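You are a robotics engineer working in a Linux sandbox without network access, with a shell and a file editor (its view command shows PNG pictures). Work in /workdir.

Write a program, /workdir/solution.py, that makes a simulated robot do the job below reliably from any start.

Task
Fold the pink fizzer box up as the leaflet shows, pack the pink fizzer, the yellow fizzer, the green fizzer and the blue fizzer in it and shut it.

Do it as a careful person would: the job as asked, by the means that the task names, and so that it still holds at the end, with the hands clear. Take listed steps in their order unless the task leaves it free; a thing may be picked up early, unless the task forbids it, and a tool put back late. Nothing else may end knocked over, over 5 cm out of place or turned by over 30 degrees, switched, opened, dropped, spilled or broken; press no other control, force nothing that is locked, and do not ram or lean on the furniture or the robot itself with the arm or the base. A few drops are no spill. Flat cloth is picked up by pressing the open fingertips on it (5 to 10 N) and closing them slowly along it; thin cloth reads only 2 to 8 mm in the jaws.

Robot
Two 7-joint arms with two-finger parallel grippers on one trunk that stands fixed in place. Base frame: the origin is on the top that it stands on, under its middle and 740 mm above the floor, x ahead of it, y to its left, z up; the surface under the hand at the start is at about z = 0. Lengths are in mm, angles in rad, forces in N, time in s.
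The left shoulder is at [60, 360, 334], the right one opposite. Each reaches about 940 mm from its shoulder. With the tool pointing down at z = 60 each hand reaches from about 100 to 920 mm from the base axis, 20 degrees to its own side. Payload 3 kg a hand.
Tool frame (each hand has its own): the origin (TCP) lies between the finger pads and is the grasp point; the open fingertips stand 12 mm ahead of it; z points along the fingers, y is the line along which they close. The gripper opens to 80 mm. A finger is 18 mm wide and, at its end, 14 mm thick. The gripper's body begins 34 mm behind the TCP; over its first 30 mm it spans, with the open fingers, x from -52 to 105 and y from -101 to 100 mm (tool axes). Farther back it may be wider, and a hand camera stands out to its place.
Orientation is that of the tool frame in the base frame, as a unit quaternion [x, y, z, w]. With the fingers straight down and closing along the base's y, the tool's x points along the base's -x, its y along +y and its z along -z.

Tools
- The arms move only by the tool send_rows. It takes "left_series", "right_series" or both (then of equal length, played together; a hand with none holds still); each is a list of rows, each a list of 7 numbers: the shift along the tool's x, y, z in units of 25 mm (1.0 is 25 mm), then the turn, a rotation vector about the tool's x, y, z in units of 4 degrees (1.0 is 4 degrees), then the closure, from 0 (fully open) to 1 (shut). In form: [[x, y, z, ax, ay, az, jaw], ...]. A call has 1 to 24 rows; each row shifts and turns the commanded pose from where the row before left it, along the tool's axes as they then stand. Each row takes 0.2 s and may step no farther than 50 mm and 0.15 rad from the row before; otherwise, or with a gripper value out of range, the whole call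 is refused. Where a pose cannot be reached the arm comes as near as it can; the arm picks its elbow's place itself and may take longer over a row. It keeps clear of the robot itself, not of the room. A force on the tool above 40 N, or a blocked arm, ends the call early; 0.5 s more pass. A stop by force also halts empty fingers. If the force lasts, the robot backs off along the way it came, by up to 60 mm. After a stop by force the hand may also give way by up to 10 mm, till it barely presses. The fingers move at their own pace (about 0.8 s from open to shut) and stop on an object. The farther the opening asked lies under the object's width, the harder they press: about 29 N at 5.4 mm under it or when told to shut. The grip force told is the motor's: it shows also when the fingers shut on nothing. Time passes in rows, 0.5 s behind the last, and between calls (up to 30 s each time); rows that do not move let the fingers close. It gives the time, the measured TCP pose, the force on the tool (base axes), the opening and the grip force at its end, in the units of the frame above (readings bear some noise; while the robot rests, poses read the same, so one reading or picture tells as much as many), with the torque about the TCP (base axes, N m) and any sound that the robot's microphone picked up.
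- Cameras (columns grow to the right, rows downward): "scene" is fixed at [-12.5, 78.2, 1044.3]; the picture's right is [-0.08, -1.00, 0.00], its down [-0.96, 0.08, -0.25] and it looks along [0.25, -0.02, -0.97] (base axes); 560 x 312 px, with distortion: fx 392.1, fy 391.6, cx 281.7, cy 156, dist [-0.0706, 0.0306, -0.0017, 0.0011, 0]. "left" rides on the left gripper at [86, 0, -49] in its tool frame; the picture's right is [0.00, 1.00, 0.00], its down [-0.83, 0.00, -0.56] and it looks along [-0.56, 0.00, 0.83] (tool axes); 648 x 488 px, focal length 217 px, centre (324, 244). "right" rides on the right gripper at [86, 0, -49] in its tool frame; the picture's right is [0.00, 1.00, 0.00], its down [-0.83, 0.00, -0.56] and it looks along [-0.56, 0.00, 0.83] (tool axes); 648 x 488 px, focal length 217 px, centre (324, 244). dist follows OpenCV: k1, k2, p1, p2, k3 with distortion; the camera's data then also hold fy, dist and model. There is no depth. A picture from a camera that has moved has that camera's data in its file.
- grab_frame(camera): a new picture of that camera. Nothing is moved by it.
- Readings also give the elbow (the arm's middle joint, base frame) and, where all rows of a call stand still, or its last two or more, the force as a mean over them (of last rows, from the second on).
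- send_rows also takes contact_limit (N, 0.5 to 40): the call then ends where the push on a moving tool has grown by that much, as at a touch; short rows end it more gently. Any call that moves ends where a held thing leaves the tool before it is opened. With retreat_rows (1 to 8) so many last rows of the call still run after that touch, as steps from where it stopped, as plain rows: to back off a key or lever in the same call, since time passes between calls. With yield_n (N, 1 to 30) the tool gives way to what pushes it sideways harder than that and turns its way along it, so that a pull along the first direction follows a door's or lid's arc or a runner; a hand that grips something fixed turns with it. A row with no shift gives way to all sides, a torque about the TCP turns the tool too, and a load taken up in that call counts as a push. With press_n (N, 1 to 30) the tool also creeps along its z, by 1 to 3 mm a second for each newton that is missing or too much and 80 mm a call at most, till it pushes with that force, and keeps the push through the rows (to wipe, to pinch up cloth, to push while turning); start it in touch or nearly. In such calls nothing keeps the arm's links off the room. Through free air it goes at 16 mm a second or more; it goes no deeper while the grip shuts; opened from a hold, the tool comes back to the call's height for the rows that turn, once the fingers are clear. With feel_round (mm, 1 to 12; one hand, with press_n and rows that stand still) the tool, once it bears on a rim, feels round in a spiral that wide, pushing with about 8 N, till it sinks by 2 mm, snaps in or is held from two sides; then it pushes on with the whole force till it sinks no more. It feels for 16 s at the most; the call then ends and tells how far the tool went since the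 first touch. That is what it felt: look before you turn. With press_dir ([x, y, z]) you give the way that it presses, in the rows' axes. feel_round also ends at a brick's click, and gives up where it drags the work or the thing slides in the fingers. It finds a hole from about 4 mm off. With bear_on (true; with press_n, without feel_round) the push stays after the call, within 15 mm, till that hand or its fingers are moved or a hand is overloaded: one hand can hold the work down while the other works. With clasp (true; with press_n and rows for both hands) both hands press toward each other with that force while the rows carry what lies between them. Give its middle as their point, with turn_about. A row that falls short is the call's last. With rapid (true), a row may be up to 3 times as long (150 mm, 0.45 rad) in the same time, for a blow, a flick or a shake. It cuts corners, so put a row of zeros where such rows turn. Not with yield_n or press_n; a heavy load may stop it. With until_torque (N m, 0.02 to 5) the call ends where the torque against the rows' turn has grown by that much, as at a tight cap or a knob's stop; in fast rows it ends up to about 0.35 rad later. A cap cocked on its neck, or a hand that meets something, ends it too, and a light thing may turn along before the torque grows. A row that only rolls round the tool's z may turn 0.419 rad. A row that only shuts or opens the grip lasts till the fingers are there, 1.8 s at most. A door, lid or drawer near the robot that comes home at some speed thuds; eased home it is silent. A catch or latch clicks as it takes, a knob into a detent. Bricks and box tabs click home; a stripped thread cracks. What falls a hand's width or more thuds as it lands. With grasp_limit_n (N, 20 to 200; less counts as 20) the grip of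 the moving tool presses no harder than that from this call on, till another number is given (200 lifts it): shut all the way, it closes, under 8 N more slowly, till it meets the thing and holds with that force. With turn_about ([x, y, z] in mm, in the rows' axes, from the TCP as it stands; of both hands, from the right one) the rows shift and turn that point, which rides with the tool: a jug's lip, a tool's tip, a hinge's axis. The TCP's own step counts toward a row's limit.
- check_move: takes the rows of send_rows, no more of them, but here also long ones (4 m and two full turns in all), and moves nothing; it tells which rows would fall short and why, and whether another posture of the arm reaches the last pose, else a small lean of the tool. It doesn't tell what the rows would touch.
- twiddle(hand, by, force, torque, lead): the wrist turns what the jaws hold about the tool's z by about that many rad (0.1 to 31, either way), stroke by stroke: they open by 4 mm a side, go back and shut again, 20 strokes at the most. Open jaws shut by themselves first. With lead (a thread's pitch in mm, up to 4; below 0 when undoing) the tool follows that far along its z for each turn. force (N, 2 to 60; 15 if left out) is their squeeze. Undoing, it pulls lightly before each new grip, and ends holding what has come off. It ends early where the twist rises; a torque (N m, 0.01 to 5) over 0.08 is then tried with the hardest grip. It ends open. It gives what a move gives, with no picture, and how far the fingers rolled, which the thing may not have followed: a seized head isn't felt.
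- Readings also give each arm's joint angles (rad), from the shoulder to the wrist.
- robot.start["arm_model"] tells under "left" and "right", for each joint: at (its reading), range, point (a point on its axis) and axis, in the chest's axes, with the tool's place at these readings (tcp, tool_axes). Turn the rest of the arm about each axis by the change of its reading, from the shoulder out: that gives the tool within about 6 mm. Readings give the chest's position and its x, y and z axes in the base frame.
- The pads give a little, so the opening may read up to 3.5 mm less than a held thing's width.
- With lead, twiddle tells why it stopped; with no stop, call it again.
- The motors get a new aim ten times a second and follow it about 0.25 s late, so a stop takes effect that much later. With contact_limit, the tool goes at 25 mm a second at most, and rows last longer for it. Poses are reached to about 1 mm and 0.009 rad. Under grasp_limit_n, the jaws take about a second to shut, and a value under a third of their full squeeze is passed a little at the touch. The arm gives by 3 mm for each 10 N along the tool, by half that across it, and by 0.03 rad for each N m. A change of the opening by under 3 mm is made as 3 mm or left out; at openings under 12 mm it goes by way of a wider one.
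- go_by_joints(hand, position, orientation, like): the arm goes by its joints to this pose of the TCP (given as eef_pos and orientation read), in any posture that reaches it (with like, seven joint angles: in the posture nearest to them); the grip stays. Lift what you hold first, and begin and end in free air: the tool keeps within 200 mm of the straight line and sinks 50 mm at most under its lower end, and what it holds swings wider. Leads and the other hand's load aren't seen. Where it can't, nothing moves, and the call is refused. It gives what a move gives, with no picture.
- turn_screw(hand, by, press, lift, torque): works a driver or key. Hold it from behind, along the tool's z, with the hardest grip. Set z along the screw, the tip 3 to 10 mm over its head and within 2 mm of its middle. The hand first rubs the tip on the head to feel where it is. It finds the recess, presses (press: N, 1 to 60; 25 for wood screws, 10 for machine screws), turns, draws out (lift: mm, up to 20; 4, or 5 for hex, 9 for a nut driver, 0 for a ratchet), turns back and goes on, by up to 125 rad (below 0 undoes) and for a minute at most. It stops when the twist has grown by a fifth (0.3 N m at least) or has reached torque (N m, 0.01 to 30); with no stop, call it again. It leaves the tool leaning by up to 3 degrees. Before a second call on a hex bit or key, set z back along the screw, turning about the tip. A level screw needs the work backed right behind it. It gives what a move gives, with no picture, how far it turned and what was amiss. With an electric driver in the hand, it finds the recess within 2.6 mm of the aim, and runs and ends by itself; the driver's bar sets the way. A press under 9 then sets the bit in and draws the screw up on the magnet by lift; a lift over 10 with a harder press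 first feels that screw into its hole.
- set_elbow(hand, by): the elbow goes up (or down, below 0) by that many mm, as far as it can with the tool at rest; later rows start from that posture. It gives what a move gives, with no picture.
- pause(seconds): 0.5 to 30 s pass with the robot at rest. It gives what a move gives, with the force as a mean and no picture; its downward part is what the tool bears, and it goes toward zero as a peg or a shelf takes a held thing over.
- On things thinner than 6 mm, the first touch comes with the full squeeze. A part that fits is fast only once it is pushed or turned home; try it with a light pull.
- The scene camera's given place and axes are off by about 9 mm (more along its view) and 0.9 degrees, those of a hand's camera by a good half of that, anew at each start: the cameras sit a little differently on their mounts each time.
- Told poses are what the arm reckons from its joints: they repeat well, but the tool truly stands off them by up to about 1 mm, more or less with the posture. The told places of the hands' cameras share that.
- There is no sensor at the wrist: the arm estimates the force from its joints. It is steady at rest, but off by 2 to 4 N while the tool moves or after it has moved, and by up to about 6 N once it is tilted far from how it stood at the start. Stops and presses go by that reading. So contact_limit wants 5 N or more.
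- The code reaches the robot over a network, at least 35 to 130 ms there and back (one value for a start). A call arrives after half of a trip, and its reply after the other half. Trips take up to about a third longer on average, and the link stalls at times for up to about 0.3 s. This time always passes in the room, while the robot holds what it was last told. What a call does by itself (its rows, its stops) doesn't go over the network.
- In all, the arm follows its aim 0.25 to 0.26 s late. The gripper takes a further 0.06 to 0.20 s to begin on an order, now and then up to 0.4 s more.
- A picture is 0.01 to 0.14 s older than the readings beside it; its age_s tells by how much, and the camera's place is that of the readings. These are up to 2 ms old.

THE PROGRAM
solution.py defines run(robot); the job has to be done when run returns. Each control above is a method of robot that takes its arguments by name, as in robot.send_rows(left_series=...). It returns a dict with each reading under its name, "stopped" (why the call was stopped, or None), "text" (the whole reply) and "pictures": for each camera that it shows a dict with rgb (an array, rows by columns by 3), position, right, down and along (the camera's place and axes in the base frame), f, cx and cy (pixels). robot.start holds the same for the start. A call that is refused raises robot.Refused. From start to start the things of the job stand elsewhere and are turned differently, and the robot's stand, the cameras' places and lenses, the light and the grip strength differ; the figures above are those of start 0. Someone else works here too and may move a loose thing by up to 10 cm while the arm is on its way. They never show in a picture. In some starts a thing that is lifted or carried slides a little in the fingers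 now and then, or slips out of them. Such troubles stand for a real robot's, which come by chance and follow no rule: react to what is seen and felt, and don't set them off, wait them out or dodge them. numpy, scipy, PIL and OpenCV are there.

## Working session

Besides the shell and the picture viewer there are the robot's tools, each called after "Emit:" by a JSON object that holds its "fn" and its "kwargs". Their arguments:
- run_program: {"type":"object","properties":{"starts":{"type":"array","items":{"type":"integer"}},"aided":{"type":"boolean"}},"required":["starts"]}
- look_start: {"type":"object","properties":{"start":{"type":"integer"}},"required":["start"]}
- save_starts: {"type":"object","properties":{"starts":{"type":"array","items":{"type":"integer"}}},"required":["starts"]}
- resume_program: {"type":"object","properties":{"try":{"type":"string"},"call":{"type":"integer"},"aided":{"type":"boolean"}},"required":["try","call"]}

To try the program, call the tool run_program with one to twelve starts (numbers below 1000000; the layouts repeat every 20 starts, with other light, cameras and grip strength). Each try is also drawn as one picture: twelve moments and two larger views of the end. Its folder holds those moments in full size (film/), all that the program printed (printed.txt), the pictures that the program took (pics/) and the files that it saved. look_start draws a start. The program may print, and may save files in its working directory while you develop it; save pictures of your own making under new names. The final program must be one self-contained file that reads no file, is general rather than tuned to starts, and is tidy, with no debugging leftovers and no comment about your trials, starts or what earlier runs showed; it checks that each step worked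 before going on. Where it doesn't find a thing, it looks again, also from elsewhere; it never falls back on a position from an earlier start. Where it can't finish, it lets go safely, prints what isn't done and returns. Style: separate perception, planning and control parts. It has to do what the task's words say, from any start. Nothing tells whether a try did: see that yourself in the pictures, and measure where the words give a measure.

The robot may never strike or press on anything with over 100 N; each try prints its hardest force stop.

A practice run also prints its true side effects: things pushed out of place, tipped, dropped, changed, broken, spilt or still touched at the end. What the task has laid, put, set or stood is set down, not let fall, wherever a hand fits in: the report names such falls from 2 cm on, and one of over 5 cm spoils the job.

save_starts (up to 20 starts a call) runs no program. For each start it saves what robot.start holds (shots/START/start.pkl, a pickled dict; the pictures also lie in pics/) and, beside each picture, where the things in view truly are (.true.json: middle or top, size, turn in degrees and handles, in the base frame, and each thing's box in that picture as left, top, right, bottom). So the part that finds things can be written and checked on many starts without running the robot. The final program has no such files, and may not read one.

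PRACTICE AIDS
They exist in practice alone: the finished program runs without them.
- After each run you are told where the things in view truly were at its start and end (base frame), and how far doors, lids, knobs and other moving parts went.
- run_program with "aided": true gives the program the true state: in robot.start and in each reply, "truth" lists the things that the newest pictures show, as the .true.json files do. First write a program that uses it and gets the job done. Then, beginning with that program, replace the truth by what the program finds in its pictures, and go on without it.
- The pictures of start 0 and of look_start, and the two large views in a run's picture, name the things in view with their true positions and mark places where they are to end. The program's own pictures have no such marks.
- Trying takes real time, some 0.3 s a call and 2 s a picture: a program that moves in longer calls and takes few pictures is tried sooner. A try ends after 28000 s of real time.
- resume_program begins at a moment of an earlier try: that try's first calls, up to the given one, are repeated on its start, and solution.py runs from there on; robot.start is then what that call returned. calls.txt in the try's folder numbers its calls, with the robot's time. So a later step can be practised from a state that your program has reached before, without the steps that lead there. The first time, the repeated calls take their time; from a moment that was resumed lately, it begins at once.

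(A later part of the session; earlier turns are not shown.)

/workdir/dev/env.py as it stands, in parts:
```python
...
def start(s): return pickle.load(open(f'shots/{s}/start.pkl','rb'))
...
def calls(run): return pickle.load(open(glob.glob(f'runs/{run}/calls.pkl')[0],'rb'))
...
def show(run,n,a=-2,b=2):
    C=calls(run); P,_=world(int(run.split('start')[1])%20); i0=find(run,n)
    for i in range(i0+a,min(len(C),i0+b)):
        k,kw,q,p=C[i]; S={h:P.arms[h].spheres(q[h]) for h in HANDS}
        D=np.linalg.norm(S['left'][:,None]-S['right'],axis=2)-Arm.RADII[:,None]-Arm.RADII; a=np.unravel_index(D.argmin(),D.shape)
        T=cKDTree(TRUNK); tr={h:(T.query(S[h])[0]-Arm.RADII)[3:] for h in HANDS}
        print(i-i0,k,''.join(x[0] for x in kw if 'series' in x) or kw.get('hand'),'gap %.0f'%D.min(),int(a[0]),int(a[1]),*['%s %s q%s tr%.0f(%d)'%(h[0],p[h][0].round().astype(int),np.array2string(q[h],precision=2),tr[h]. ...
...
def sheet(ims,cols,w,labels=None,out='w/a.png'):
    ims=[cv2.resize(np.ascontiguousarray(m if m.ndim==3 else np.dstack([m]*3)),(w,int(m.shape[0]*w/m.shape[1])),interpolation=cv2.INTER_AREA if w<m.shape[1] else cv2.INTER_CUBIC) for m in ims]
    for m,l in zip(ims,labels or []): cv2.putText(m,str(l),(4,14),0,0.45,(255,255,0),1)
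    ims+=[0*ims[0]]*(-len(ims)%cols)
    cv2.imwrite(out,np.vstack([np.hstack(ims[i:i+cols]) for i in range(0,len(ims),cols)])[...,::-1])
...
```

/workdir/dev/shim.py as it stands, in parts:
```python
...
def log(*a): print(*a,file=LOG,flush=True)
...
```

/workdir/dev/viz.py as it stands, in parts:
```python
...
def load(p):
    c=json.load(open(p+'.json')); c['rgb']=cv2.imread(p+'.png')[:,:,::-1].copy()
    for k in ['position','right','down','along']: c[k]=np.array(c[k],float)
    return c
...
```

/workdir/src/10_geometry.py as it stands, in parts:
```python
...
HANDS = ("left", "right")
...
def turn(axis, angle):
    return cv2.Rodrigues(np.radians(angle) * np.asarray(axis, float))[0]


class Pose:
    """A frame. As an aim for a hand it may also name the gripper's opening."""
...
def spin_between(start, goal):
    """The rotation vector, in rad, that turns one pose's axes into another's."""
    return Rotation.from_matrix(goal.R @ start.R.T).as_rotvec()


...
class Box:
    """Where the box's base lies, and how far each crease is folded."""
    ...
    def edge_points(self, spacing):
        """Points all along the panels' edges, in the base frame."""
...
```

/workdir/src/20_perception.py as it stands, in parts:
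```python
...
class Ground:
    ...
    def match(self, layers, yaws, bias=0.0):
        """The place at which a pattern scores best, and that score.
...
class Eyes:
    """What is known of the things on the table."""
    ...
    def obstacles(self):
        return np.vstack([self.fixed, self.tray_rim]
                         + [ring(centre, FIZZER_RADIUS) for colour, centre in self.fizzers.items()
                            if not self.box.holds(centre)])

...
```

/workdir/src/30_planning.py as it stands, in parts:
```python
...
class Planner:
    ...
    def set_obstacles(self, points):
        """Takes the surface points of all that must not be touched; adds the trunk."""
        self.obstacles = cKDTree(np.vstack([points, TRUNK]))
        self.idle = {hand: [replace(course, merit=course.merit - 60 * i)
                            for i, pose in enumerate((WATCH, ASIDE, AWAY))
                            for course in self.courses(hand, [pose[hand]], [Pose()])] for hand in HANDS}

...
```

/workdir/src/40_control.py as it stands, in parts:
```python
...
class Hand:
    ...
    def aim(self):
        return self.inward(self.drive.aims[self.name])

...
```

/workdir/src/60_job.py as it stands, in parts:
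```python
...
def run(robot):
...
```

```bash
cd /workdir && cut -c1-150 runs/107_start40/log.txt | grep -v -E "^   (gap|stayed)"; echo; cut -c1-130 runs/107_start41/log.txt | grep -v -E "^   (gap|stayed|!)|joint 6, 7"
```

```text
seen n=17 1.00 (264,-108,48) | err [-0.8  0.7  0.1]
   slide 11 16 to [ 277.9 -170.3  538.1] in 3 tested 1
== shoving the blank to where the arms have room [154.4  54.3  38.7] lc ra
  shoved l[122.3 -42.4   3.7] w80 F[-3 -1 -1] box=335,53,2/76/0
seen n=32 0.99 (334,53,75) | err [-0.8  0.8 -0.2]
   slide 1 11 to [ 332.1 -186.1  538.3] in 4 tested 1
== shoving the blank to where the arms have room [-134.8   26.3  -22.1] la ra
  shoved l[-62.3 -19.6   3.4] w80 F[ 2  1 -1] box=268,-65,2/53/0
seen n=47 0.97 (267,-64,53) | err [-0.4  0.7  0.4]
   slide 6 13 to [ 314.9 -202.9  537.9] in 3 tested 1
   slide 7 21 to [ 331.1 -195.7  537.9] in 3 tested 1
   slide 6 5 to [ 306.3 -187.9  528.5] in 3 tested 1
   slide 13 15 to [ 263.4 -160.   547.7] in 3 tested 1
== shoving the blank to where the arms have room [146.7  48.3  36.4] lc ra
  shoved l[111.1 -47.    3.2] w80 F[0 1 0] box=316,84,2/88/0
seen n=62 0.98 (315,84,87) | err [-0.8  0.9 -0.4]
   slide 2 21 to [ 330.  -188.4  539.6] in 4 tested 1
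   slide 0 13 to [ 344.5 -222.1  528.2] in 4 tested 1
== shoving the blank to where the arms have room [-130.4   37.3  -31.9] la ra
  shoved l[-88.1 -54.2   3.2] w80 F[2 0 0] box=260,-40,2/59/0
seen n=77 0.98 (258,-39,59) | err [-1.1  0.5  0.1]
   slide 6 20 to [ 315.7 -185.   538.8] in 3 tested 1
   slide 6 7 to [ 323.2 -198.7  538.7] in 3 tested 1
   slide 16 21 to [ 295.7 -186.9  538.6] in 3 tested 1
== shoving the blank to where the arms have room [156.4  76.5  52.2] lc ra
  shoved l[177.7 -45.2   3.8] w80 F[-1  0  0] box=281,149,2/104/0
seen n=92 0.98 (280,149,104) | err [-0.5  0.4  0.4]
GIVE UP no place was found where the arms have room

seen n=17 1.00 (312,-117,25) | err [-0.2 -0.2  0.4]
   slide 1 1 to [ 291.7 -126.4  381.8] in 1 tested 19
== shoving the blank to where the arms have room [-23.    0.7  -3.7] rc la
  shoved r[ 60.8 -19.7   4. ] w80 F[ 0 -1  0] box=292,-127,2/21/0
seen n=31 0.99 (290,-127,21) | err [-1.1 -0.1  0.4]
== folding the right side up  rc lc
   HALT n=33 refused: it found no way there; nothing moved
   HALT n=35 refused: it found no way there; nothing moved
   HALT n=38 left hand out of reach, approached as far as the arm can: row 7 (row 7: the arm would meet
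   TROUBLE left hand out of reach, approached as far as the arm can: ro
seen n=45 0.99 (291,-127,21) | err [-1.  -0.2  0.3]
   slide 9 5 to [ 303.3 -192.1  373.3] in 1 tested 24
== shoving the blank to where the arms have room [-12.2 -64.9  -8.1] ra la
  shoved r[ 68.7 180.2  11.3] w80 F[ 0  3 16] box=299,-184,2/14/0
seen n=59 0.99 (298,-184,13) | err [-0.7 -0.3 -0.1]
== folding the left side up  la rc
  push -28 0.8 l[27.4  0.6  1.3] w59 F[25  2  4] box=312,-181,2/14/0
  up l[23.  -0.2 18. ] w59 F[24  0  4] Ls=24 box=312,-180,2/14/0
  up l[20.5  0.1 23.3] w60 F[22  0  7] Ls=31
  prised Ls=11 box=300,-182,2/13/0
  fold l[21.9  1.4 26.4] w42 F[11  3  3] r[89.   0.2  0.8] w49 F[ 8  1 11] Ls=46 box=305,-181,2/13/0
seen n=87 0.99 (303,-180,13) Ls=21 | err [-0.4  0.3  0.1]
   slide 10 1 to [ 298.2 -157.3  373.1] in 1 tested 9
== shoving the blank to where the arms have room [-0. 24. -0.] lc ra
  shoved l[  -0.  -103.2    3.7] w80 F[ 0 -3  2] Ls=20 box=298,-160,2/13/0
seen n=101 0.99 (297,-159,13) | err [-0.7  0.2  0.3]
== folding the right side up  rc lc
  push -39 -1.2 r[14.5  0.1  2. ] w60 F[28  1  2] Ls=29 box=272,-165,2/13/0
   HALT n=115 stopped in row 14 (right hand): the force on the tool passed its limit at 40 N (the readin
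   TROUBLE stopped in row 14 (right hand): the force on the tool passed
seen n=131 0.99 (292,-156,15) Ls=18 | err [ 0.1 -0.4 -0.1] Rs-6
   slide 5 3 to [ 260.  -162.7  366.4] in 1 tested 18
== shoving the blank to where the arms have room [-32.6   2.7  -9.5] rc la
  shoved r[  34.5 -101.8    3.9] w80 F[0 1 0] Rs=6 Ls=18 box=258,-162,2/8/0
seen n=145 0.99 (257,-162,8) | err [-0.4 -0.4  0.2] Rs-6
== folding the right side up  rc lc
  push -37 -0.1 r[17.1 -1.7  1.7] w60 F[26  0  3] Rs=8 Ls=25 box=234,-167,2/8/0
  up r[11.4 -1.5 20.5] w59 F[21  1  7] Rs=35
  up r[ 7.1 -1.5 26.5] w59 F[17  0  8] Rs=45
  prised Rs=22 Ls=20 box=252,-163,2/8/0
  fold r[-28.5   0.3  22.5] w40 F[2 1 5] l[89.1  0.3  3.2] w49 F[2 3 1] Rs=136 RFe=-2 RBe=-2 Ls=22 box=248,-163,2/8/0
   HALT n=170 refused: it found no way there; nothing moved
   HALT n=172 refused: it found no way there; nothing moved
   HALT n=174 refused: it found no way there; nothing moved
   HALT n=176 refused: it found no way there; nothing moved
GIVE UP there is no clear way for the arms
```

```bash
cd /workdir && cat >> dev/env.py <<'E'
def states(run): return pickle.load(open(f'runs/{run}/states.pkl','rb'))
def eyes_at(run,n):
    S=states(run)[n]; e=Eyes(); e.mounts={h:Pose(*m) for h,m in S['mounts'].items()}; e.box=Box(*S['box']); e.tray_rim,e.fixed,e.fizzers=S['tray_rim'],S['fixed'],dict(S['fizzers'])
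    P=Planner(start(int(run.split('start')[1])%20)); P.set_obstacles(e.obstacles); return e,P
def plan(obst,boxes,extra=(),k=.4):
    im=np.full((int(900*k),int(1500*k),3),255,np.uint8); px=lambda p:(int((800-p[1])*k),int((800-p[0])*k))
    for p in obst: cv2.circle(im,px(p),1,(0,0,0) if p[2]<70 else (170,170,170),-1)
    for p in extra: cv2.circle(im,px(p),1,(255,0,0),-1)
    for i,b in enumerate(boxes):
        c=[(220,0,0),(0,160,0),(0,0,255),(200,150,0),(200,0,200),(0,180,180)][i%6]
        for p in b.edge_points(4): im[min(px(p)[1],len(im)-1),px(p)[0]]=c
    return im
E
cat > dev/t.py <<'E'
from env import *
ims=[];L=[]
for s in (40,41,45,30):
    S=states('107_start%d'%s); n0=min(S); e,P=eyes_at('107_start%d'%s,n0)
    print(s,[(n,[int(v) for v in x['truth']['fizzer tray']['centre'][:2]]) for n,x in S.items()][:9])
    ims.append(plan(P.obstacles.data,[Box(*x['box']) for x in S.values()][:6 if s==40 else 1])); L.append(s)
sheet(ims,2,600,L)
E
python3 dev/t.py
```

```text
40 [(17, [267, 258]), (32, [268, 278]), (47, [268, 278]), (62, [264, 294]), (77, [264, 294]), (92, [264, 294])]
41 [(17, [256, 283]), (31, [256, 283]), (45, [256, 283]), (59, [327, 217]), (87, [327, 217]), (101, [329, 232]), (131, [330, 233]), (145, [330, 233])]
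45 [(17, [238, 278]), (31, [238, 278]), (45, [238, 278]), (59, [238, 278]), (74, [238, 278]), (88, [238, 278]), (122, [238, 278]), (141, [238, 278]), (159, [238, 278])]
30 [(17, [354, 242]), (32, [354, 242]), (46, [354, 242]), (90, [354, 242]), (104, [354, 242]), (121, [354, 242]), (138, [354, 242]), (155, [354, 242]), (164, [354, 242])]
```

View /workdir/w/a.png

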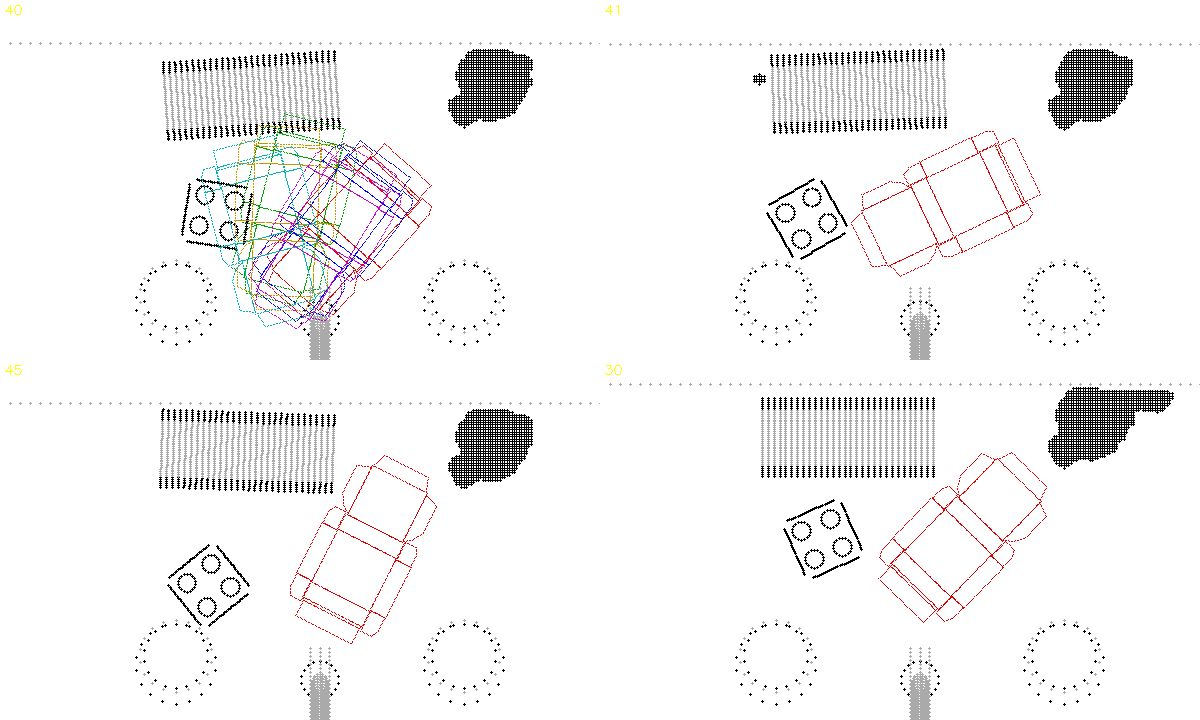

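```bash
cd /workdir && grep -A75 -m1 "folding the left lid wing" runs/107_start49/log.txt | grep -E "==|push|  up|prised|  fold|HALT|seen" | cut -c1-100 | head -48; cat > dev/t.py <<'E'
from env import *
for r,n in (('49',119),('49',475),('30',177),('37',178),('55',267),('22',160),('45',267)):
    print(r,n); show('107_start'+r,n,-1,1)
E
python3 dev/t.py | sed -E 's/ q\[[^]]*\]//g'; for p in "49 119" "30 177" "37 178" "55 267" "22 160" "45 267"; do set -- $p; grep -B2 "HALT n=$2 " runs/107_start$1/log.txt | head -2 | cut -c1-100; done
```

```text
== folding the left lid wing up  rc lc
  push -27 -1.3 r[19.4  1.3  1.9] w59 F[26 -1  1] box=338,-31,2/177/0
  up r[ 6.   0.5 14.2] w56 F[ 1 -1  3] box=343,-29,2/178/0
  up r[ 3.8  0.4 17.9] w56 F[0 0 1] box=344,-29,2/178/0
  prised box=345,-29,2/179/0
  push -27 -0.9 r[18.9  0.8  1.9] w59 F[26 -2  2] Lw=2 box=331,-28,2/179/0
  up r[ 5.8  0.8 14.9] w56 F[0 3 4] Lw=9 box=337,-26,2/-179/0
  up r[ 3.8  0.  18.7] w56 F[ 0  0 -1] box=336,-26,2/-179/0
  prised box=337,-26,2/-179/0
  push -28 -0.7 r[19.5  0.3  3.6] w59 F[27  0  4] Lw=14 box=324,-26,2/-179/0
  up r[12.2  0.2 20.3] w58 F[18 -3 10] Lw=46 box=324,-25,2/-179/0
  up r[ 8.5  0.1 24.2] w58 F[13 -1  8] Lw=56
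  prised Lw=28 box=338,-26,2/-179/0
  fold r[15.5  0.1 21.7] w40 F[ 5 -1  0] l[94.1  0.6  1. ] w79 F[ 7 -3  4] Lw=53 box=333,-25,4/-179/
seen n=403 0.99 (335,-23,181) Lw=21 | err [-0.   0.8  0.2] Lw-6
== folding the right lid wing up  la rc
  push -40 0.5 l[8.5 1.7 1.1] w59 F[28 -3  6] Lw=42 box=356,-24,2/-178/0
  up l[-3.3 -0.7 11. ] w56 F[10 -1 -1] Lw=28 box=350,-19,2/179/0
  up l[-4.2  0.3 15. ] w56 F[10 -1 -3]
  prised
  push -41 2.7 l[9.6 2.7 1.1] w59 F[26  0  4] Lw=43 box=364,-19,2/180/0
  up l[-3.2  0.9 14. ] w56 F[ 7 -2  0] Lw=27 box=359,-15,2/176/0
  up l[-4.3  0.8 17.5] w56 F[10 -3 -3]
  prised
  fold l[-21.7   0.1  11.4] w40 F[ 1 -3  1] r[93.8  0.4  2.5] w80 F[-1  0 -1] box=348,-21,2/180/0
seen n=444 0.99 (347,-19,180) | err [-0.2  1.2  0.1] Lw-6
== folding the right lid wing up  lc rc
  push -37 1.3 l[9.7 1.6 0.9] w58 F[25 -3  7] Lw=41 box=367,-21,2/-179/0
  up l[-3.8  0.3 14.4] w56 F[-1 -2  0] Lw=28 box=360,-16,2/178/0
  up l[-3.7  0.3 14.4] w56 F[-1 -2  0]
  prised
  push -42 7.8 l[10.5  2.3  1.1] w60 F[26 -3  5] Lw=42 box=375,-15,2/178/0
  up l[-6.5  0.2 16. ] w56 F[ 1 -1  1] Lw=27 box=370,-11,2/175/0
  up l[-6.5  0.2 16. ] w56 F[ 1 -1  1]
  prised
   HALT n=475 stopped in row 14 (left hand): the force on the tool passed its limit at 41 N (the rea
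seen n=482 0.99 (370,-9,175) iw=89 | err [0.3 1.3 0.6] Lw-6
== dragging the box to where the arms have room [36.  0.  0.] la ra
seen n=498 0.99 (333,-7,175) | err [-0.5  1.4 -0. ] Lw-6
== folding the right lid wing up  lc rc
  push -39 2.2 l[8.  1.5 1.1] w58 F[25 -4  7] Lw=43 box=354,-10,2/177/0
  up l[-5.8  0.4 14.5] w56 F[ 0 -1  0] Lw=27 box=347,-5,2/173/0
  up l[-5.8  0.4 14.5] w56 F[ 0 -1  0]
  prised
  push -43 8.2 l[10.5  2.9  1.2] w59 F[28  0  4] Lw=44 box=362,-6,2/174/0
   HALT n=524 stopped in row 12 (right hand): the force on the tool passed its limit at 40 N (the re
seen n=532 0.99 (357,0,171) | err [-0.8  1.6  0.2] Lw-6
== dragging the box to where the arms have room [36.  0.  0.] la ra
49 119
-1 rows l gap 47 33 39 l [ 247 -186   15] tr82(9) r [ 497 -195   17] tr136(3)
0 rows l gap 11 33 39 l [ 263 -186   25] tr91(18) r [ 490 -194   12] tr136(3)
49 475
-1 rows l gap 43 10 9 l [ 248 -219   14] tr62(39) r [ 519 -217   15] tr131(3)
0 rows l gap 43 10 9 l [ 249 -220   14] tr64(39) r [ 519 -217   15] tr131(3)
30 177
-1 rows l gap 45 33 39 l [ 206 -213   14] tr47(32) r [ 458 -214   17] tr137(3)
0 rows l gap 11 33 39 l [ 223 -211   20] tr59(32) r [ 451 -215   12] tr137(3)
37 178
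-1 rows l gap 70 25 19 l [ 256 -170   15] tr95(18) r [ 516 -268   13] tr134(3)
0 rows l gap 66 25 19 l [ 258 -173   14] tr103(18) r [ 516 -268   13] tr134(3)
55 267
-1 rows r gap 48 25 19 l [ 203 -219   23] tr48(32) r [ 474 -247   14] tr137(3)
0 rows l gap 67 21 2 l [ 186 -218   16] tr42(39) r [ 474 -247   14] tr137(3)
22 160
-1 rows l gap 82 21 2 l [ 160 -186   16] tr52(41) r [ 451 -195   15] tr137(3)
0 rows l gap 81 25 19 l [ 164 -187   16] tr54(41) r [ 451 -195   15] tr137(3)
45 267
-1 rows l gap 16 33 39 l [ 246 -190   28] tr90(32) r [ 484 -178   22] tr132(3)
0 rows r gap 16 33 39 l [ 246 -190   28] tr90(32) r [ 483 -178   23] tr132(3)
  prised box=326,-193,2/179/0
  push -41 9.7 l[19.1  1.6  1.4] w60 F[26 -4  4] Ls=27 box=341,-194,2/178/0
   stayed [-1.6  1.7 -1.3] 0.78
  push -35 1.4 l[21.4  1.4  0.6] w59 F[26  1  4] Ls=30 box=301,-214,2/179/0
  up l[10.1  1.1 16.4] w61 F[23 -2  4]
  prised Rs=7 Ls=20 box=362,-214,2/161/0
  up l[ 8.7  1.9 20.6] w60 F[22 -1  9]
  prised Rs=16 Ls=21 box=314,-233,2/174/0
  up l[12.8  1.4 19.6] w61 F[22 -2  5]
  prised Rs=12 Ls=25 box=290,-193,2/179/0
  up l[ 9.   1.  21.5] w60 F[19 -3  7] Rs=37
  prised Rs=17 Ls=24 box=315,-188,2/-176/0
```

```bash
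cd /workdir && cat >> dev/env.py <<'E'
def drift(run):
    "aim minus measured after each call, with the call's number"
    C=calls(run); L=[int(l.split()[0]) for l in open(f'runs/{run}/calls.txt') if l.split()[0].isdigit() and 'grab' not in l and int(l.split()[0])>0]
    halts={int(x) for x in re.findall(r'HALT n=(\d+)',open(f'runs/{run}/log.txt').read())}; aim=None; out=[]
    for n,(k,kw,q,p,*_) in zip(L,C):
        if aim is None or n in halts: aim={h:Pose(*p[h]) for h in HANDS}
        elif 'position' in kw: aim[kw['hand']]=Pose(kw['position'],Rotation.from_quat(kw['orientation']).as_matrix())
        else:
            for h in HANDS:
                for r in kw.get(h+'_series',[]): aim[h]=aim[h]@Pose(np.array(r[:3])*25,turn(np.array(r[3:6]),4))
        out.append((n,k,kw.get('hand'),{h:aim[h].p-p[h][0] for h in HANDS},{h:p[h][0] for h in HANDS},{h:np.degrees(np.linalg.norm(spin_between(aim[h],Pose(*p[h])))) for h in HANDS}))
    return out
E
cat > dev/t.py <<'E'
from env import *
for s in (22,49,55):
    D=drift('107_start%d'%s); o=[]
    for a,b in zip(D,D[1:]):
        for h in HANDS:
            if b[2]==h and np.linalg.norm(a[3][h])>2.5: o.append('%d%s%s%s'%(a[0],h[0],a[1][0],a[3][h].round().astype(int)))
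    print(s,len(o),*o[:14])
for n,k,hh,d,p,a in drift('107_start55'):
    if 257<n<267: print(n,d['left'],p['left'],'%.1f'%a['left'],d['right'])
E
python3 dev/t.py
```

```text
22 1 424lr[ 6 -1  4]
49 7 162lr[10  0  7] 163ro[0 0 3] 440lr[13  0  1] 590lr[ 1 -1 -2] 649lr[ 2 -1 -2] 711lr[18 -1  9] 750lr[ 2 -1  0]
55 1 595ro[-8  0  6]
258 [13.   1.   4.9] [ 224.6 -223.1   14.8] 1.2 [-2.3  0.  -1.9]
259 [15.1  0.5  6.1] [ 230.5 -223.4   14.8] 1.2 [-4.9  0.  -3.6]
260 [17.3  0.1  6.5] [ 233.9 -223.6   14.8] 1.1 [-6.2 -0.1 -4.9]
261 [17.1 -0.2  7.1] [ 236.9 -223.6   14.9] 1.2 [-7.4  0.2 -6. ]
262 [16.2  0.3  6.7] [ 246.4 -225.    27.4] 2.3 [-8.2 -0.1 -6.8]
263 [19.   0.1 11.5] [ 246.5 -225.1   27.7] 2.9 [-8.2 -0.2 -6.7]
264 [18.9  0.1 11.4] [ 246.6 -225.1   27.8] 2.9 [-7.8 -0.1 -4.9]
265 [ 8.6 -0.2 16.7] [ 202.4 -219.    24. ] 3.4 [ 0.5 -0.3  0.9]
266 [ 8.1 -0.4 17.4] [ 202.9 -218.8   23.3] 3.3 [ 0.2 -0.2  1.2]
```

```bash
cd /workdir && cat > dev/pr.py <<'E'
import re,glob,sys
for d in sorted(sum([glob.glob('runs/%s_*'%a) for a in sys.argv[1:]],[])):
    o=''; L=[l for l in open(d+'/log.txt') if re.match(r'== fold|  push|  up|  prised|   HALT.*force on the tool passed',l)]
    for l in L:
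        m=re.search(r'\[ *\S+ +\S+ +([-\d.]+) *\] w\d+ F\[ *(\S+) +\S+ +(-?\d+)',l)
        if l.startswith('=='): w=l.split(); t=' |'+w[3][0]+w[w.index('up')-1][0]+':'+w[-2]
        elif 'push' in l: o+=t+' (%s,%s)'%(m[2],m[3]); t=''
        elif '  up' in l: o+='%d/%s '%(float(m[1]),m[2])
        elif 'HALT' in l: o+='H'
    print(d[5:].replace('start',''),o)
E
python3 dev/pr.py 103 104 107 | cut -c1-260
```

```text
103_3  |ls:up (28,0)22/22 27/17  |rs:up (27,4)17/21 18/22  |lw:up (28,2)18/23 11/6  |rw:up (27,6)12/22 12/22  |lf:up (26,3)17/22 22/19 
103_4  |rs:up (26,7)19/23 28/19  |ls:up (28,3)22/22 28/21  |rw:up (26,7)15/22 15/22  |lw:up (27,3)16/25 21/21  |lf:up (29,5)16/25 22/23 H
103_5 
103_6  |rs:up (27,8)22/19 28/16  |ls:up (28,2)21/22 27/19  |lw:up (26,6)15/24 22/20  |rw:up (27,7)12/23 12/23  |lf:up (29,4)14/23 19/23 
104_23  |ls:rc (28,0)22/23 23/22  |rs:lc (27,6)17/21 17/20  |lw:rc (27,1)19/19 16/4  |rw:lc (25,5)12/21 12/21  |lf:ra (29,5)17/23 22/20 
104_24  |rs:lc (25,8)19/22 26/21  |ls:ra (27,4)20/23 27/19 H |lw:rc (26,5)17/22 23/18  |rw:lc (26,6)11/21 11/21 H |rw:lc (26,7)12/22 13/21  |lf:ra (28,3)19/22 23/18 
104_26  |ls:rc (28,5)23/20 22/0  |rs:lc (27,4)15/24 16/24 H |lw:rc (28,2)19/20 15/6  |rw:lc (26,5)10/23 11/23  |lf:ra (28,3)17/22 23/19 H
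104_28  |ls:rc (27,1)17/2 22/1  (26,4)22/18 27/14  |rs:lc (26,5)13/24 18/25 HHHHH
107_22  |ls:rc (27,3)18/0 24/1  (27,6)19/24 26/22  |rs:lc (25,2)16/-2 17/-1  (26,4)19/22 19/22 H |rw:lc (26,5)16/-3 17/-3  (25,8)15/19 19/-2  (25,4)17/18 23/14  |lw:rc (26,4)17/20 22/18  |lf:rc (25,2)17/22 22/20 
107_30  |ls:rc (28,4)18/0 23/2  (28,7)17/3 22/1  (26,4)19/21 25/20  |rs:lc (26,4)H |rs:lc (26,5)H |rs:lc (25,5)17/-1 21/0  (26,6)18/-1 23/1  (27,6)19/23 21/22 
107_37  |ls:rc (27,6)19/23 22/3  |rs:lc (27,6)16/23 16/23 H |lw:rc (25,2)19/21 19/20  |rw:la (27,6)11/21 15/22  |lf:rc (28,2)18/24 20/-1 
107_40 
107_41  |ls:la (25,4)18/24 23/22  |rs:rc (28,2)H |rs:rc (26,3)20/21 26/17 
107_45  |ls:rc (25,3)20/22 21/0  |rs:lc (26,5)16/22 16/22  (27,3)20/19 21/19 H
107_49  |ls:rc (27,5)17/0 22/0  (28,4)19/23 26/23  |rs:lc (26,6)17/1 17/1  (25,4)18/1 24/0  (26,4)H |rs:lc (25,5)16/1 17/1  (28,8)18/21 25/18  |lw:rc (26,1)14/1 17/0  (26,2)14/0 18/0  (27,4)20/18 24/13  |rw:la (28,6)11/10 15/10  (26,4)14/7 17/10  |rw:lc (25,7)
107_55  |ls:rc (26,3)19/-1 23/0  (27,4)21/22 27/19  |rs:lc (25,6)16/23 16/23  (25,5)20/22 20/22 H |lw:rc (27,3)15/0 20/1  (26,4)14/1 19/-1  (26,3)15/1 20/0  |lw:rc (26,1)15/0 15/0  (27,3)19/20 19/20  |rw:lc (27,4)17/21 20/4  |lf:rc (29,4)16/25 19/0 
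```

```bash
cd /workdir; wc -l src/* dev/*.py; cat src/10_geometry.py
```

```text
   350 src/10_geometry.py
   427 src/20_perception.py
   349 src/30_planning.py
   160 src/40_control.py
   606 src/50_steps.py
   183 src/60_job.py
    29 dev/base0.py
    74 dev/base1.py
     7 dev/best.py
    56 dev/coll.py
    26 dev/dry.py
     5 dev/e1.py
    31 dev/e2.py
    20 dev/e3.py
    24 dev/e4.py
    21 dev/e5.py
    16 dev/e6.py
    32 dev/e7.py
    17 dev/e8.py
    31 dev/e9.py
     8 dev/ed.py
   104 dev/env.py
    28 dev/f0.py
     0 dev/f1.py
     2 dev/f2.py
    23 dev/f3.py
     8 dev/gaps.py
    23 dev/hv.py
    38 dev/kin.py
    22 dev/kin0.py
    27 dev/lay.py
    18 dev/maps.py
    16 dev/mont.py
    84 dev/ops1.py
    77 dev/ops2.py
    10 dev/pr.py
     6 dev/pre.py
    25 dev/pt.py
    63 dev/shim.py
    27 dev/shut2.py
     9 dev/t.py
     6 dev/t2.py
     5 dev/tail.py
    17 dev/viz.py
  3110 total
"""Fold the pink fizzer box, pack the four fizzers in it and shut it.

Lengths are in mm, forces in N and angles in degrees; only joint angles are in rad.
The parts of this file: geometry, perception, planning, control, the steps and the job.
"""
import itertools
import re
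from collections import Counter
from contextlib import suppress
from dataclasses import dataclass, field, replace
from functools import partial

import cv2
import numpy as np
from scipy import ndimage
from scipy.optimize import least_squares
from scipy.spatial import cKDTree
from scipy.spatial.transform import Rotation

# ======================================================================================
# Geometry: poses, the robot's arms and the box's blank
# ======================================================================================

HANDS = ("left", "right")
OTHER = {"left": "right", "right": "left"}
OWN_SIDE = {"left": 1, "right": -1}
UP = np.array([0.0, 0.0, 1.0])
TIP = 12.0          # how far the fingertips stand ahead of the TCP
FINGER = 14.0       # a fingertip's thickness
WIDE = 80.0         # the gripper's full opening


def cosd(angle):
    return np.cos(np.radians(angle))


def sind(angle):
    return np.sin(np.radians(angle))


def wrap(angle):
    return (angle + 180) % 360 - 180


def heading(azimuth):
    return np.array([cosd(azimuth), sind(azimuth), 0.0])


def turn(axis, angle):
    return cv2.Rodrigues(np.radians(angle) * np.asarray(axis, float))[0]


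class Pose:
    """A frame. As an aim for a hand it may also name the gripper's opening."""

    def __init__(self, p=(0, 0, 0), R=np.eye(3), width=None):
        self.p, self.R, self.width = np.array(p, float), R, width

    def __matmul__(self, other):
        return Pose(self.apply(other.p), self.R @ other.R, other.width)

    def apply(self, points):
        return np.asarray(points, float) @ self.R.T + self.p

    def inverse(self):
        return Pose(-self.R.T @ self.p, self.R.T)

    def moved(self, x=0.0, y=0.0, z=0.0):
        return Pose(self.p + (x, y, z), self.R, self.width)

    def raised_to(self, z):
        return self.moved(z=max(0.0, z - self.p[2]))

    def opened(self, width):
        return Pose(self.p, self.R, width)


def spin_between(start, goal):
    """The rotation vector, in rad, that turns one pose's axes into another's."""
    return Rotation.from_matrix(goal.R @ start.R.T).as_rotvec()


def on_table(x, y, yaw):
    return Pose((x, y, 0), turn(UP, yaw))


def apart(places, place):
    """How far places (x, y, yaw) of the box are from one, a degree counting as 3 mm."""
    shift = np.asarray(places, float) - place
    return np.hypot(np.hypot(shift[..., 0], shift[..., 1]), 3 * wrap(shift[..., 2]))


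def tool_at(point, camera=0.0, pitch=0.0, roll=0.0, width=None, touch=(0, 0, TIP)):
    """The pose that puts the tool's point `touch` at `point`, fingers down.

    The camera stands toward the azimuth `camera`; the hand leans toward its camera by
    `pitch` and toward the tool's +y by `roll`.
    """
    R = (turn(UP, camera - 180) @ turn((0, 1, 0), -pitch) @ turn((1, 0, 0), -roll)
         @ np.diag([-1.0, 1.0, -1.0]))
    return Pose(np.asarray(point, float) - R @ touch, R, width)


def _beads(link, start, end, radius, count):
    return [(link, centre, radius) for centre in np.linspace(start, end, count)]


class Arm:
    """Kinematics of one arm, and its shape as a string of spheres."""

    UPPER, FORE, ELBOW, WRIST, REACH = 316.0, 384.0, 82.5, 88.0, 207.0
    OFFSETS = np.array([(0, 0, 0), (0, 0, 0), (0, 0, UPPER), (ELBOW, 0, 0),
                        (-ELBOW, 0, FORE), (0, 0, 0), (-WRIST, 0, REACH)])
    LINKS = (_beads(0, (0, -72, 0), (0, 72, 0), 66, 3)
             + _beads(2, (0, 0, -245), (0, 0, -80), 60, 4)
             + _beads(3, (0, -55, 0), (0, 55, 0), 60, 3)
             + _beads(4, (0, 0, -300), (0, 0, -220), 60, 3)
             + _beads(4, (0, 40, -180), (0, 40, -180), 48, 1)
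             + _beads(4, (0, 75, -130), (0, 85, -60), 34, 3)
             + _beads(4, (0, 50, 0), (0, 80, 0), 52, 2)
             + _beads(5, (0, 0, 0), (-40, 0, 0), 50, 2)
             + _beads(5, (-88, 0, -36), (-88, 0, 64), 46, 4))
    HAND = (_beads(6, (0, -62, -122), (0, -62, -122), 34, 1)
            + _beads(6, (0, -72, -60), (0, 72, -60), 31, 7)
            + _beads(6, (0, -78, -80), (0, 78, -80), 26, 7)
            + _beads(6, (-38, 0, -52), (-38, 0, -72), 22, 2)
            + _beads(6, (93, 0, -60), (93, 0, -60), 22, 1)
            + _beads(6, (45, 0, -82), (70, 0, -72), 10, 3)
            + _beads(6, (0, -47, -10), (0, 47, -10), 14, 2))
    RADII = np.array([radius for _, _, radius in LINKS + HAND])

    def __init__(self, hand, start):
        model = start["arm_model"][hand]
        self.shoulder = np.add(start["chest position"], model["point"][0])
        self.limits = np.array(model["range"], float)
        self.mirror = -OWN_SIDE[hand]
        self.signs = np.array([self.mirror, 1] * 3 + [self.mirror], float)
        self.beads = [np.reshape([centre for i, centre, _ in self.LINKS + self.HAND if i == link], (-1, 3))
                      * (1, self.mirror, 1) for link in range(7)]

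    def margin(self, postures):
        """How far each posture stays from the nearest joint limit."""
        return np.minimum(postures - self.limits[:, 0], self.limits[:, 1] - postures).min(-1)

    @staticmethod
    def slack(postures):
        """How much further the elbow may bend before the robot swings it round."""
        return 2.8 - postures[..., 3]

    def frames(self, postures):
        """The origin and the axes of each link; the last origin is the TCP."""
        q = np.asarray(postures, float) * self.signs
        cos, sin = np.cos(q)[..., None], np.sin(q)[..., None]
        origin, R, frames = self.shoulder, np.zeros((*q.shape[:-1], 3, 3)) + np.eye(3), []
        for i, offset in enumerate(self.OFFSETS):
            origin, c, s = origin + R @ offset, cos[..., i, :], sin[..., i, :]
            x, y, z = np.moveaxis(R, -1, 0)
            R = np.stack((c * x - s * z, y, s * x + c * z) if i % 2 else
                         (c * x + s * y, c * y - s * x, z), -1)
            frames.append((origin, R))
        return frames

    def spheres(self, postures):
        """The centres of the arm's spheres for each posture."""
        return np.concatenate([origin[..., None, :] + beads @ np.swapaxes(R, -1, -2)
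                               for beads, (origin, R) in zip(self.beads, self.frames(postures))], -2)

    def follow(self, postures, shift, spin=np.zeros(3)):
        """The postures after the tool has shifted and turned, with the least joint motion."""
        count = 2 + int(max(np.abs(shift).max() / 50, np.abs(spin).max() / 0.25))
        frames = self.frames(postures)
        start, start_R = frames[-1]
        for part in np.r_[1:count + 1, count] / count:
            origins = np.stack([origin for origin, _ in frames], -2)
            axes = np.stack([R[..., 2 - i % 2] for i, (_, R) in enumerate(frames)], -2)
            tcp, R = frames[-1]
            jacobian = np.concatenate([np.cross(axes, tcp[:, None] - origins) / 1000, axes], -1)
            goal_R = Rotation.from_rotvec(part * spin).as_matrix() @ start_R
            error = np.c_[(start + part * shift - tcp) / 1000, np.cross(R, goal_R, axis=1).sum(2) / 2]
            weights = np.linalg.solve(np.swapaxes(jacobian, 1, 2) @ jacobian + 1e-4 * np.eye(6),
                                      error[..., None])
            postures = postures + (jacobian @ weights)[..., 0] * self.signs
            frames = self.frames(postures)
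        return postures

    def postures(self, pose, samples=120):
        """All postures that reach a pose, sampled along the last joint's range."""
        q7 = np.linspace(*self.limits[6], samples) * self.signs[6]
        tool = pose.R[:, 2]
        aside = np.outer(np.cos(q7), pose.R[:, 0]) - np.outer(np.sin(q7), pose.R[:, 1])
        axis6 = np.cross(tool, aside)
        wrist = pose.p - self.REACH * tool + self.WRIST * aside - self.shoulder
        span = np.linalg.norm(wrist, axis=1)
        ray = wrist / span[:, None]
        upper, fore = np.hypot(self.ELBOW, (self.UPPER, self.FORE))
        kinks = np.arctan2(self.ELBOW, (self.UPPER, self.FORE))

        def between(a, b, axis):
            return np.arctan2((np.cross(a, b) * axis).sum(1), (a * b).sum(1))

        found = []
        with np.errstate(invalid="ignore"):
            q4 = kinks.sum() + np.arccos((span**2 - upper**2 - fore**2) / (2 * upper * fore))
            bend = q4 - np.arctan2(self.ELBOW + fore * np.sin(q4 - kinks[1]),
                                   self.UPPER + fore * np.cos(q4 - kinks[1]))
            along, across = ray @ tool, -(ray * aside).sum(1)
            for wrist_sign, shoulder_sign in itertools.product((1, -1), repeat=2):
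                q6 = np.arctan2(across, along) + wrist_sign * np.arccos(
                    np.cos(bend) / np.hypot(along, across))
                q6 = (q6 + 1.5) % (2 * np.pi) - 1.5
                axis5 = np.outer(np.cos(q6), tool) - np.sin(q6)[:, None] * aside
                axis4 = np.cross(ray, axis5) / np.sin(bend)[:, None]
                axis3 = (np.cos(q4)[:, None] * axis5
                         - np.sin(q4)[:, None] * np.cross(axis4, axis5))
                q2 = shoulder_sign * np.arccos(axis3[:, 2])
                q1 = np.arctan2(shoulder_sign * axis3[:, 1], shoulder_sign * axis3[:, 0])
                axis2 = np.c_[-np.sin(q1), np.cos(q1), 0 * q1]
                found.append(np.c_[q1, q2, between(axis2, axis4, axis3), q4,
                                   between(axis4, axis6, axis5), q6, q7] * self.signs)
            found = np.vstack(found)
            return found[self.margin(found) > 0]


def ring(centre, radius, step=20):
    return np.array([centre + radius * heading(azimuth) for azimuth in range(0, 360, step)])


# Surface points of the camera mast (its foot, its bar and its pole) and of the arms' columns.
TRUNK = np.vstack([ring((0, 0, z), 46) for z in (0, 20, 40)]
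                  + [list(itertools.product(range(-120, 81, 10), (-23, 0, 23), (88, 105)))]
                  + [ring((15 - 0.2 * z, 0, z), 20) for z in range(105, 700, 20)]
                  + [ring((x, 360 * side, z), radius) for side in (1, -1) for x, z, radius in
                     [(40, 0, 100)] + [(60, z, 80 if z < 90 else 90) for z in range(0, 220, 30)]])

CARD = 3.0          # the card's thickness
HEIGHT = 46.0       # the folded box's height
COLOURS = ("pink", "yellow", "green", "blue")
FIZZER_RADIUS, FIZZER_HEIGHT = 22.0, 17.0
LEAFLET = 420.0, 193.0, 265.0


@dataclass(frozen=True)
class Panel:
    """A panel of the flat blank: x runs across it, y from the base toward the lid."""

    parent: str
    crease: tuple       # a point of the crease that joins it to its parent
    azimuth: float      # the way in which it reaches out from that crease
    outline: np.ndarray

    @property
    def frame(self):
        """On the table under the crease, with x along the flat panel."""
        return on_table(*self.crease, self.azimuth)

    @property
    def length(self):
        return ((self.outline - self.crease) @ heading(self.azimuth)[:2]).max()


def _blank():
    def across(half):
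        return np.array(half + [(-x, y) for x, y in half[::-1]], float)

    panels = {
        "base": Panel("", (0, 0), 0, across([(81.5, -74), (81.5, 74)])),
        "front wall": Panel("base", (0, -74), -90, across([(82, -117), (82, -74)])),
        "wall top": Panel("front wall", (0, -117), -90, across([(79, -124), (79, -117)])),
        "inner wall": Panel("wall top", (0, -124), -90, across([(78, -167), (78, -124)])),
        "back wall": Panel("base", (0, 74), 90, across([(82, 74), (82, 117)])),
        "lid": Panel("back wall", (0, 117), 90, across([(77, 117), (77, 255)])),
        "lid flap": Panel("lid", (0, 255), 90, across([(73.5, 255), (61, 291)])),
    }
    for word, sign in (("right", 1), ("left", -1)):
        side, outward = f"{word} side", 90 - 90 * sign
        for name, parent, crease, azimuth, outline in (
            ("side", "base", (81.5, 0), outward,
             [(81.5, -71), (125, -71), (125, 71), (81.5, 71)]),
            ("front ear", side, (103, -70.7), -90,
             [(84, -128), (114, -128), (123, -109), (123, -70.7), (84, -70.7)]),
            ("back ear", side, (103, 70.7), 90,
             [(84, 70.7), (123, 70.7), (123, 102), (114, 121), (84, 121)]),
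            ("lid wing", "lid", (77, 198), outward,
             [(77, 120), (96, 133), (112.5, 160), (112.5, 237), (77, 250)]),
        ):
            panels[f"{word} {name}"] = Panel(parent, (sign * crease[0], crease[1]), azimuth,
                                             (np.array(outline, float) * (sign, 1))[::sign])
    return panels


BLANK = _blank()
CREASES = tuple(name for name, panel in BLANK.items() if panel.parent)


@dataclass(frozen=True)
class Box:
    """Where the box's base lies, and how far each crease is folded."""

    x: float
    y: float
    yaw: float
    folds: dict = field(default_factory=lambda: dict.fromkeys(CREASES, 0.0))

    @property
    def frame(self):
        return on_table(self.x, self.y, self.yaw)

    @property
    def place(self):
        return np.array([self.x, self.y, self.yaw])

    @property
    def curl(self):
        """How far the strip beyond the front wall is bent on the whole."""
        return self.folds["wall top"] + 0.86 * self.folds["inner wall"]

    def placed(self, place):
        return Box(*place, self.folds)

    def slid(self, shift):
        """The box after a shift (x, y, yaw) in its own frame."""
        return self.placed((*self.frame.apply((*shift[:2], 0))[:2], self.yaw + shift[2]))

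    def folded(self, folds):
        return replace(self, folds={**self.folds, **folds})

    def holds(self, point):
        return bool((abs(self.frame.inverse().apply(point)[:2]) < BLANK["base"].outline.max(0)).all())

    def placements(self):
        """For each panel, the map from the flat blank to the base frame."""
        placed = {"base": self.frame}
        for name in CREASES:
            panel = BLANK[name]
            pivot = np.array([*panel.crease, CARD / 2])
            R = turn(heading(panel.azimuth - 90), self.folds[name])
            placed[name] = placed[panel.parent] @ Pose(pivot - R @ pivot, R)
        return placed

    def edge_points(self, spacing):
        """Points all along the panels' edges, in the base frame."""
        points = []
        for name, placement in self.placements().items():
            corners = np.pad(BLANK[name].outline, ((0, 0), (0, 1)), constant_values=CARD / 2)
            for a, b in zip(corners, np.roll(corners, -1, 0)):
                count = int(np.linalg.norm(b - a) / spacing) + 1
                points.append(placement.apply(np.linspace(a, b, count, endpoint=False)))
        return np.vstack(points)
```

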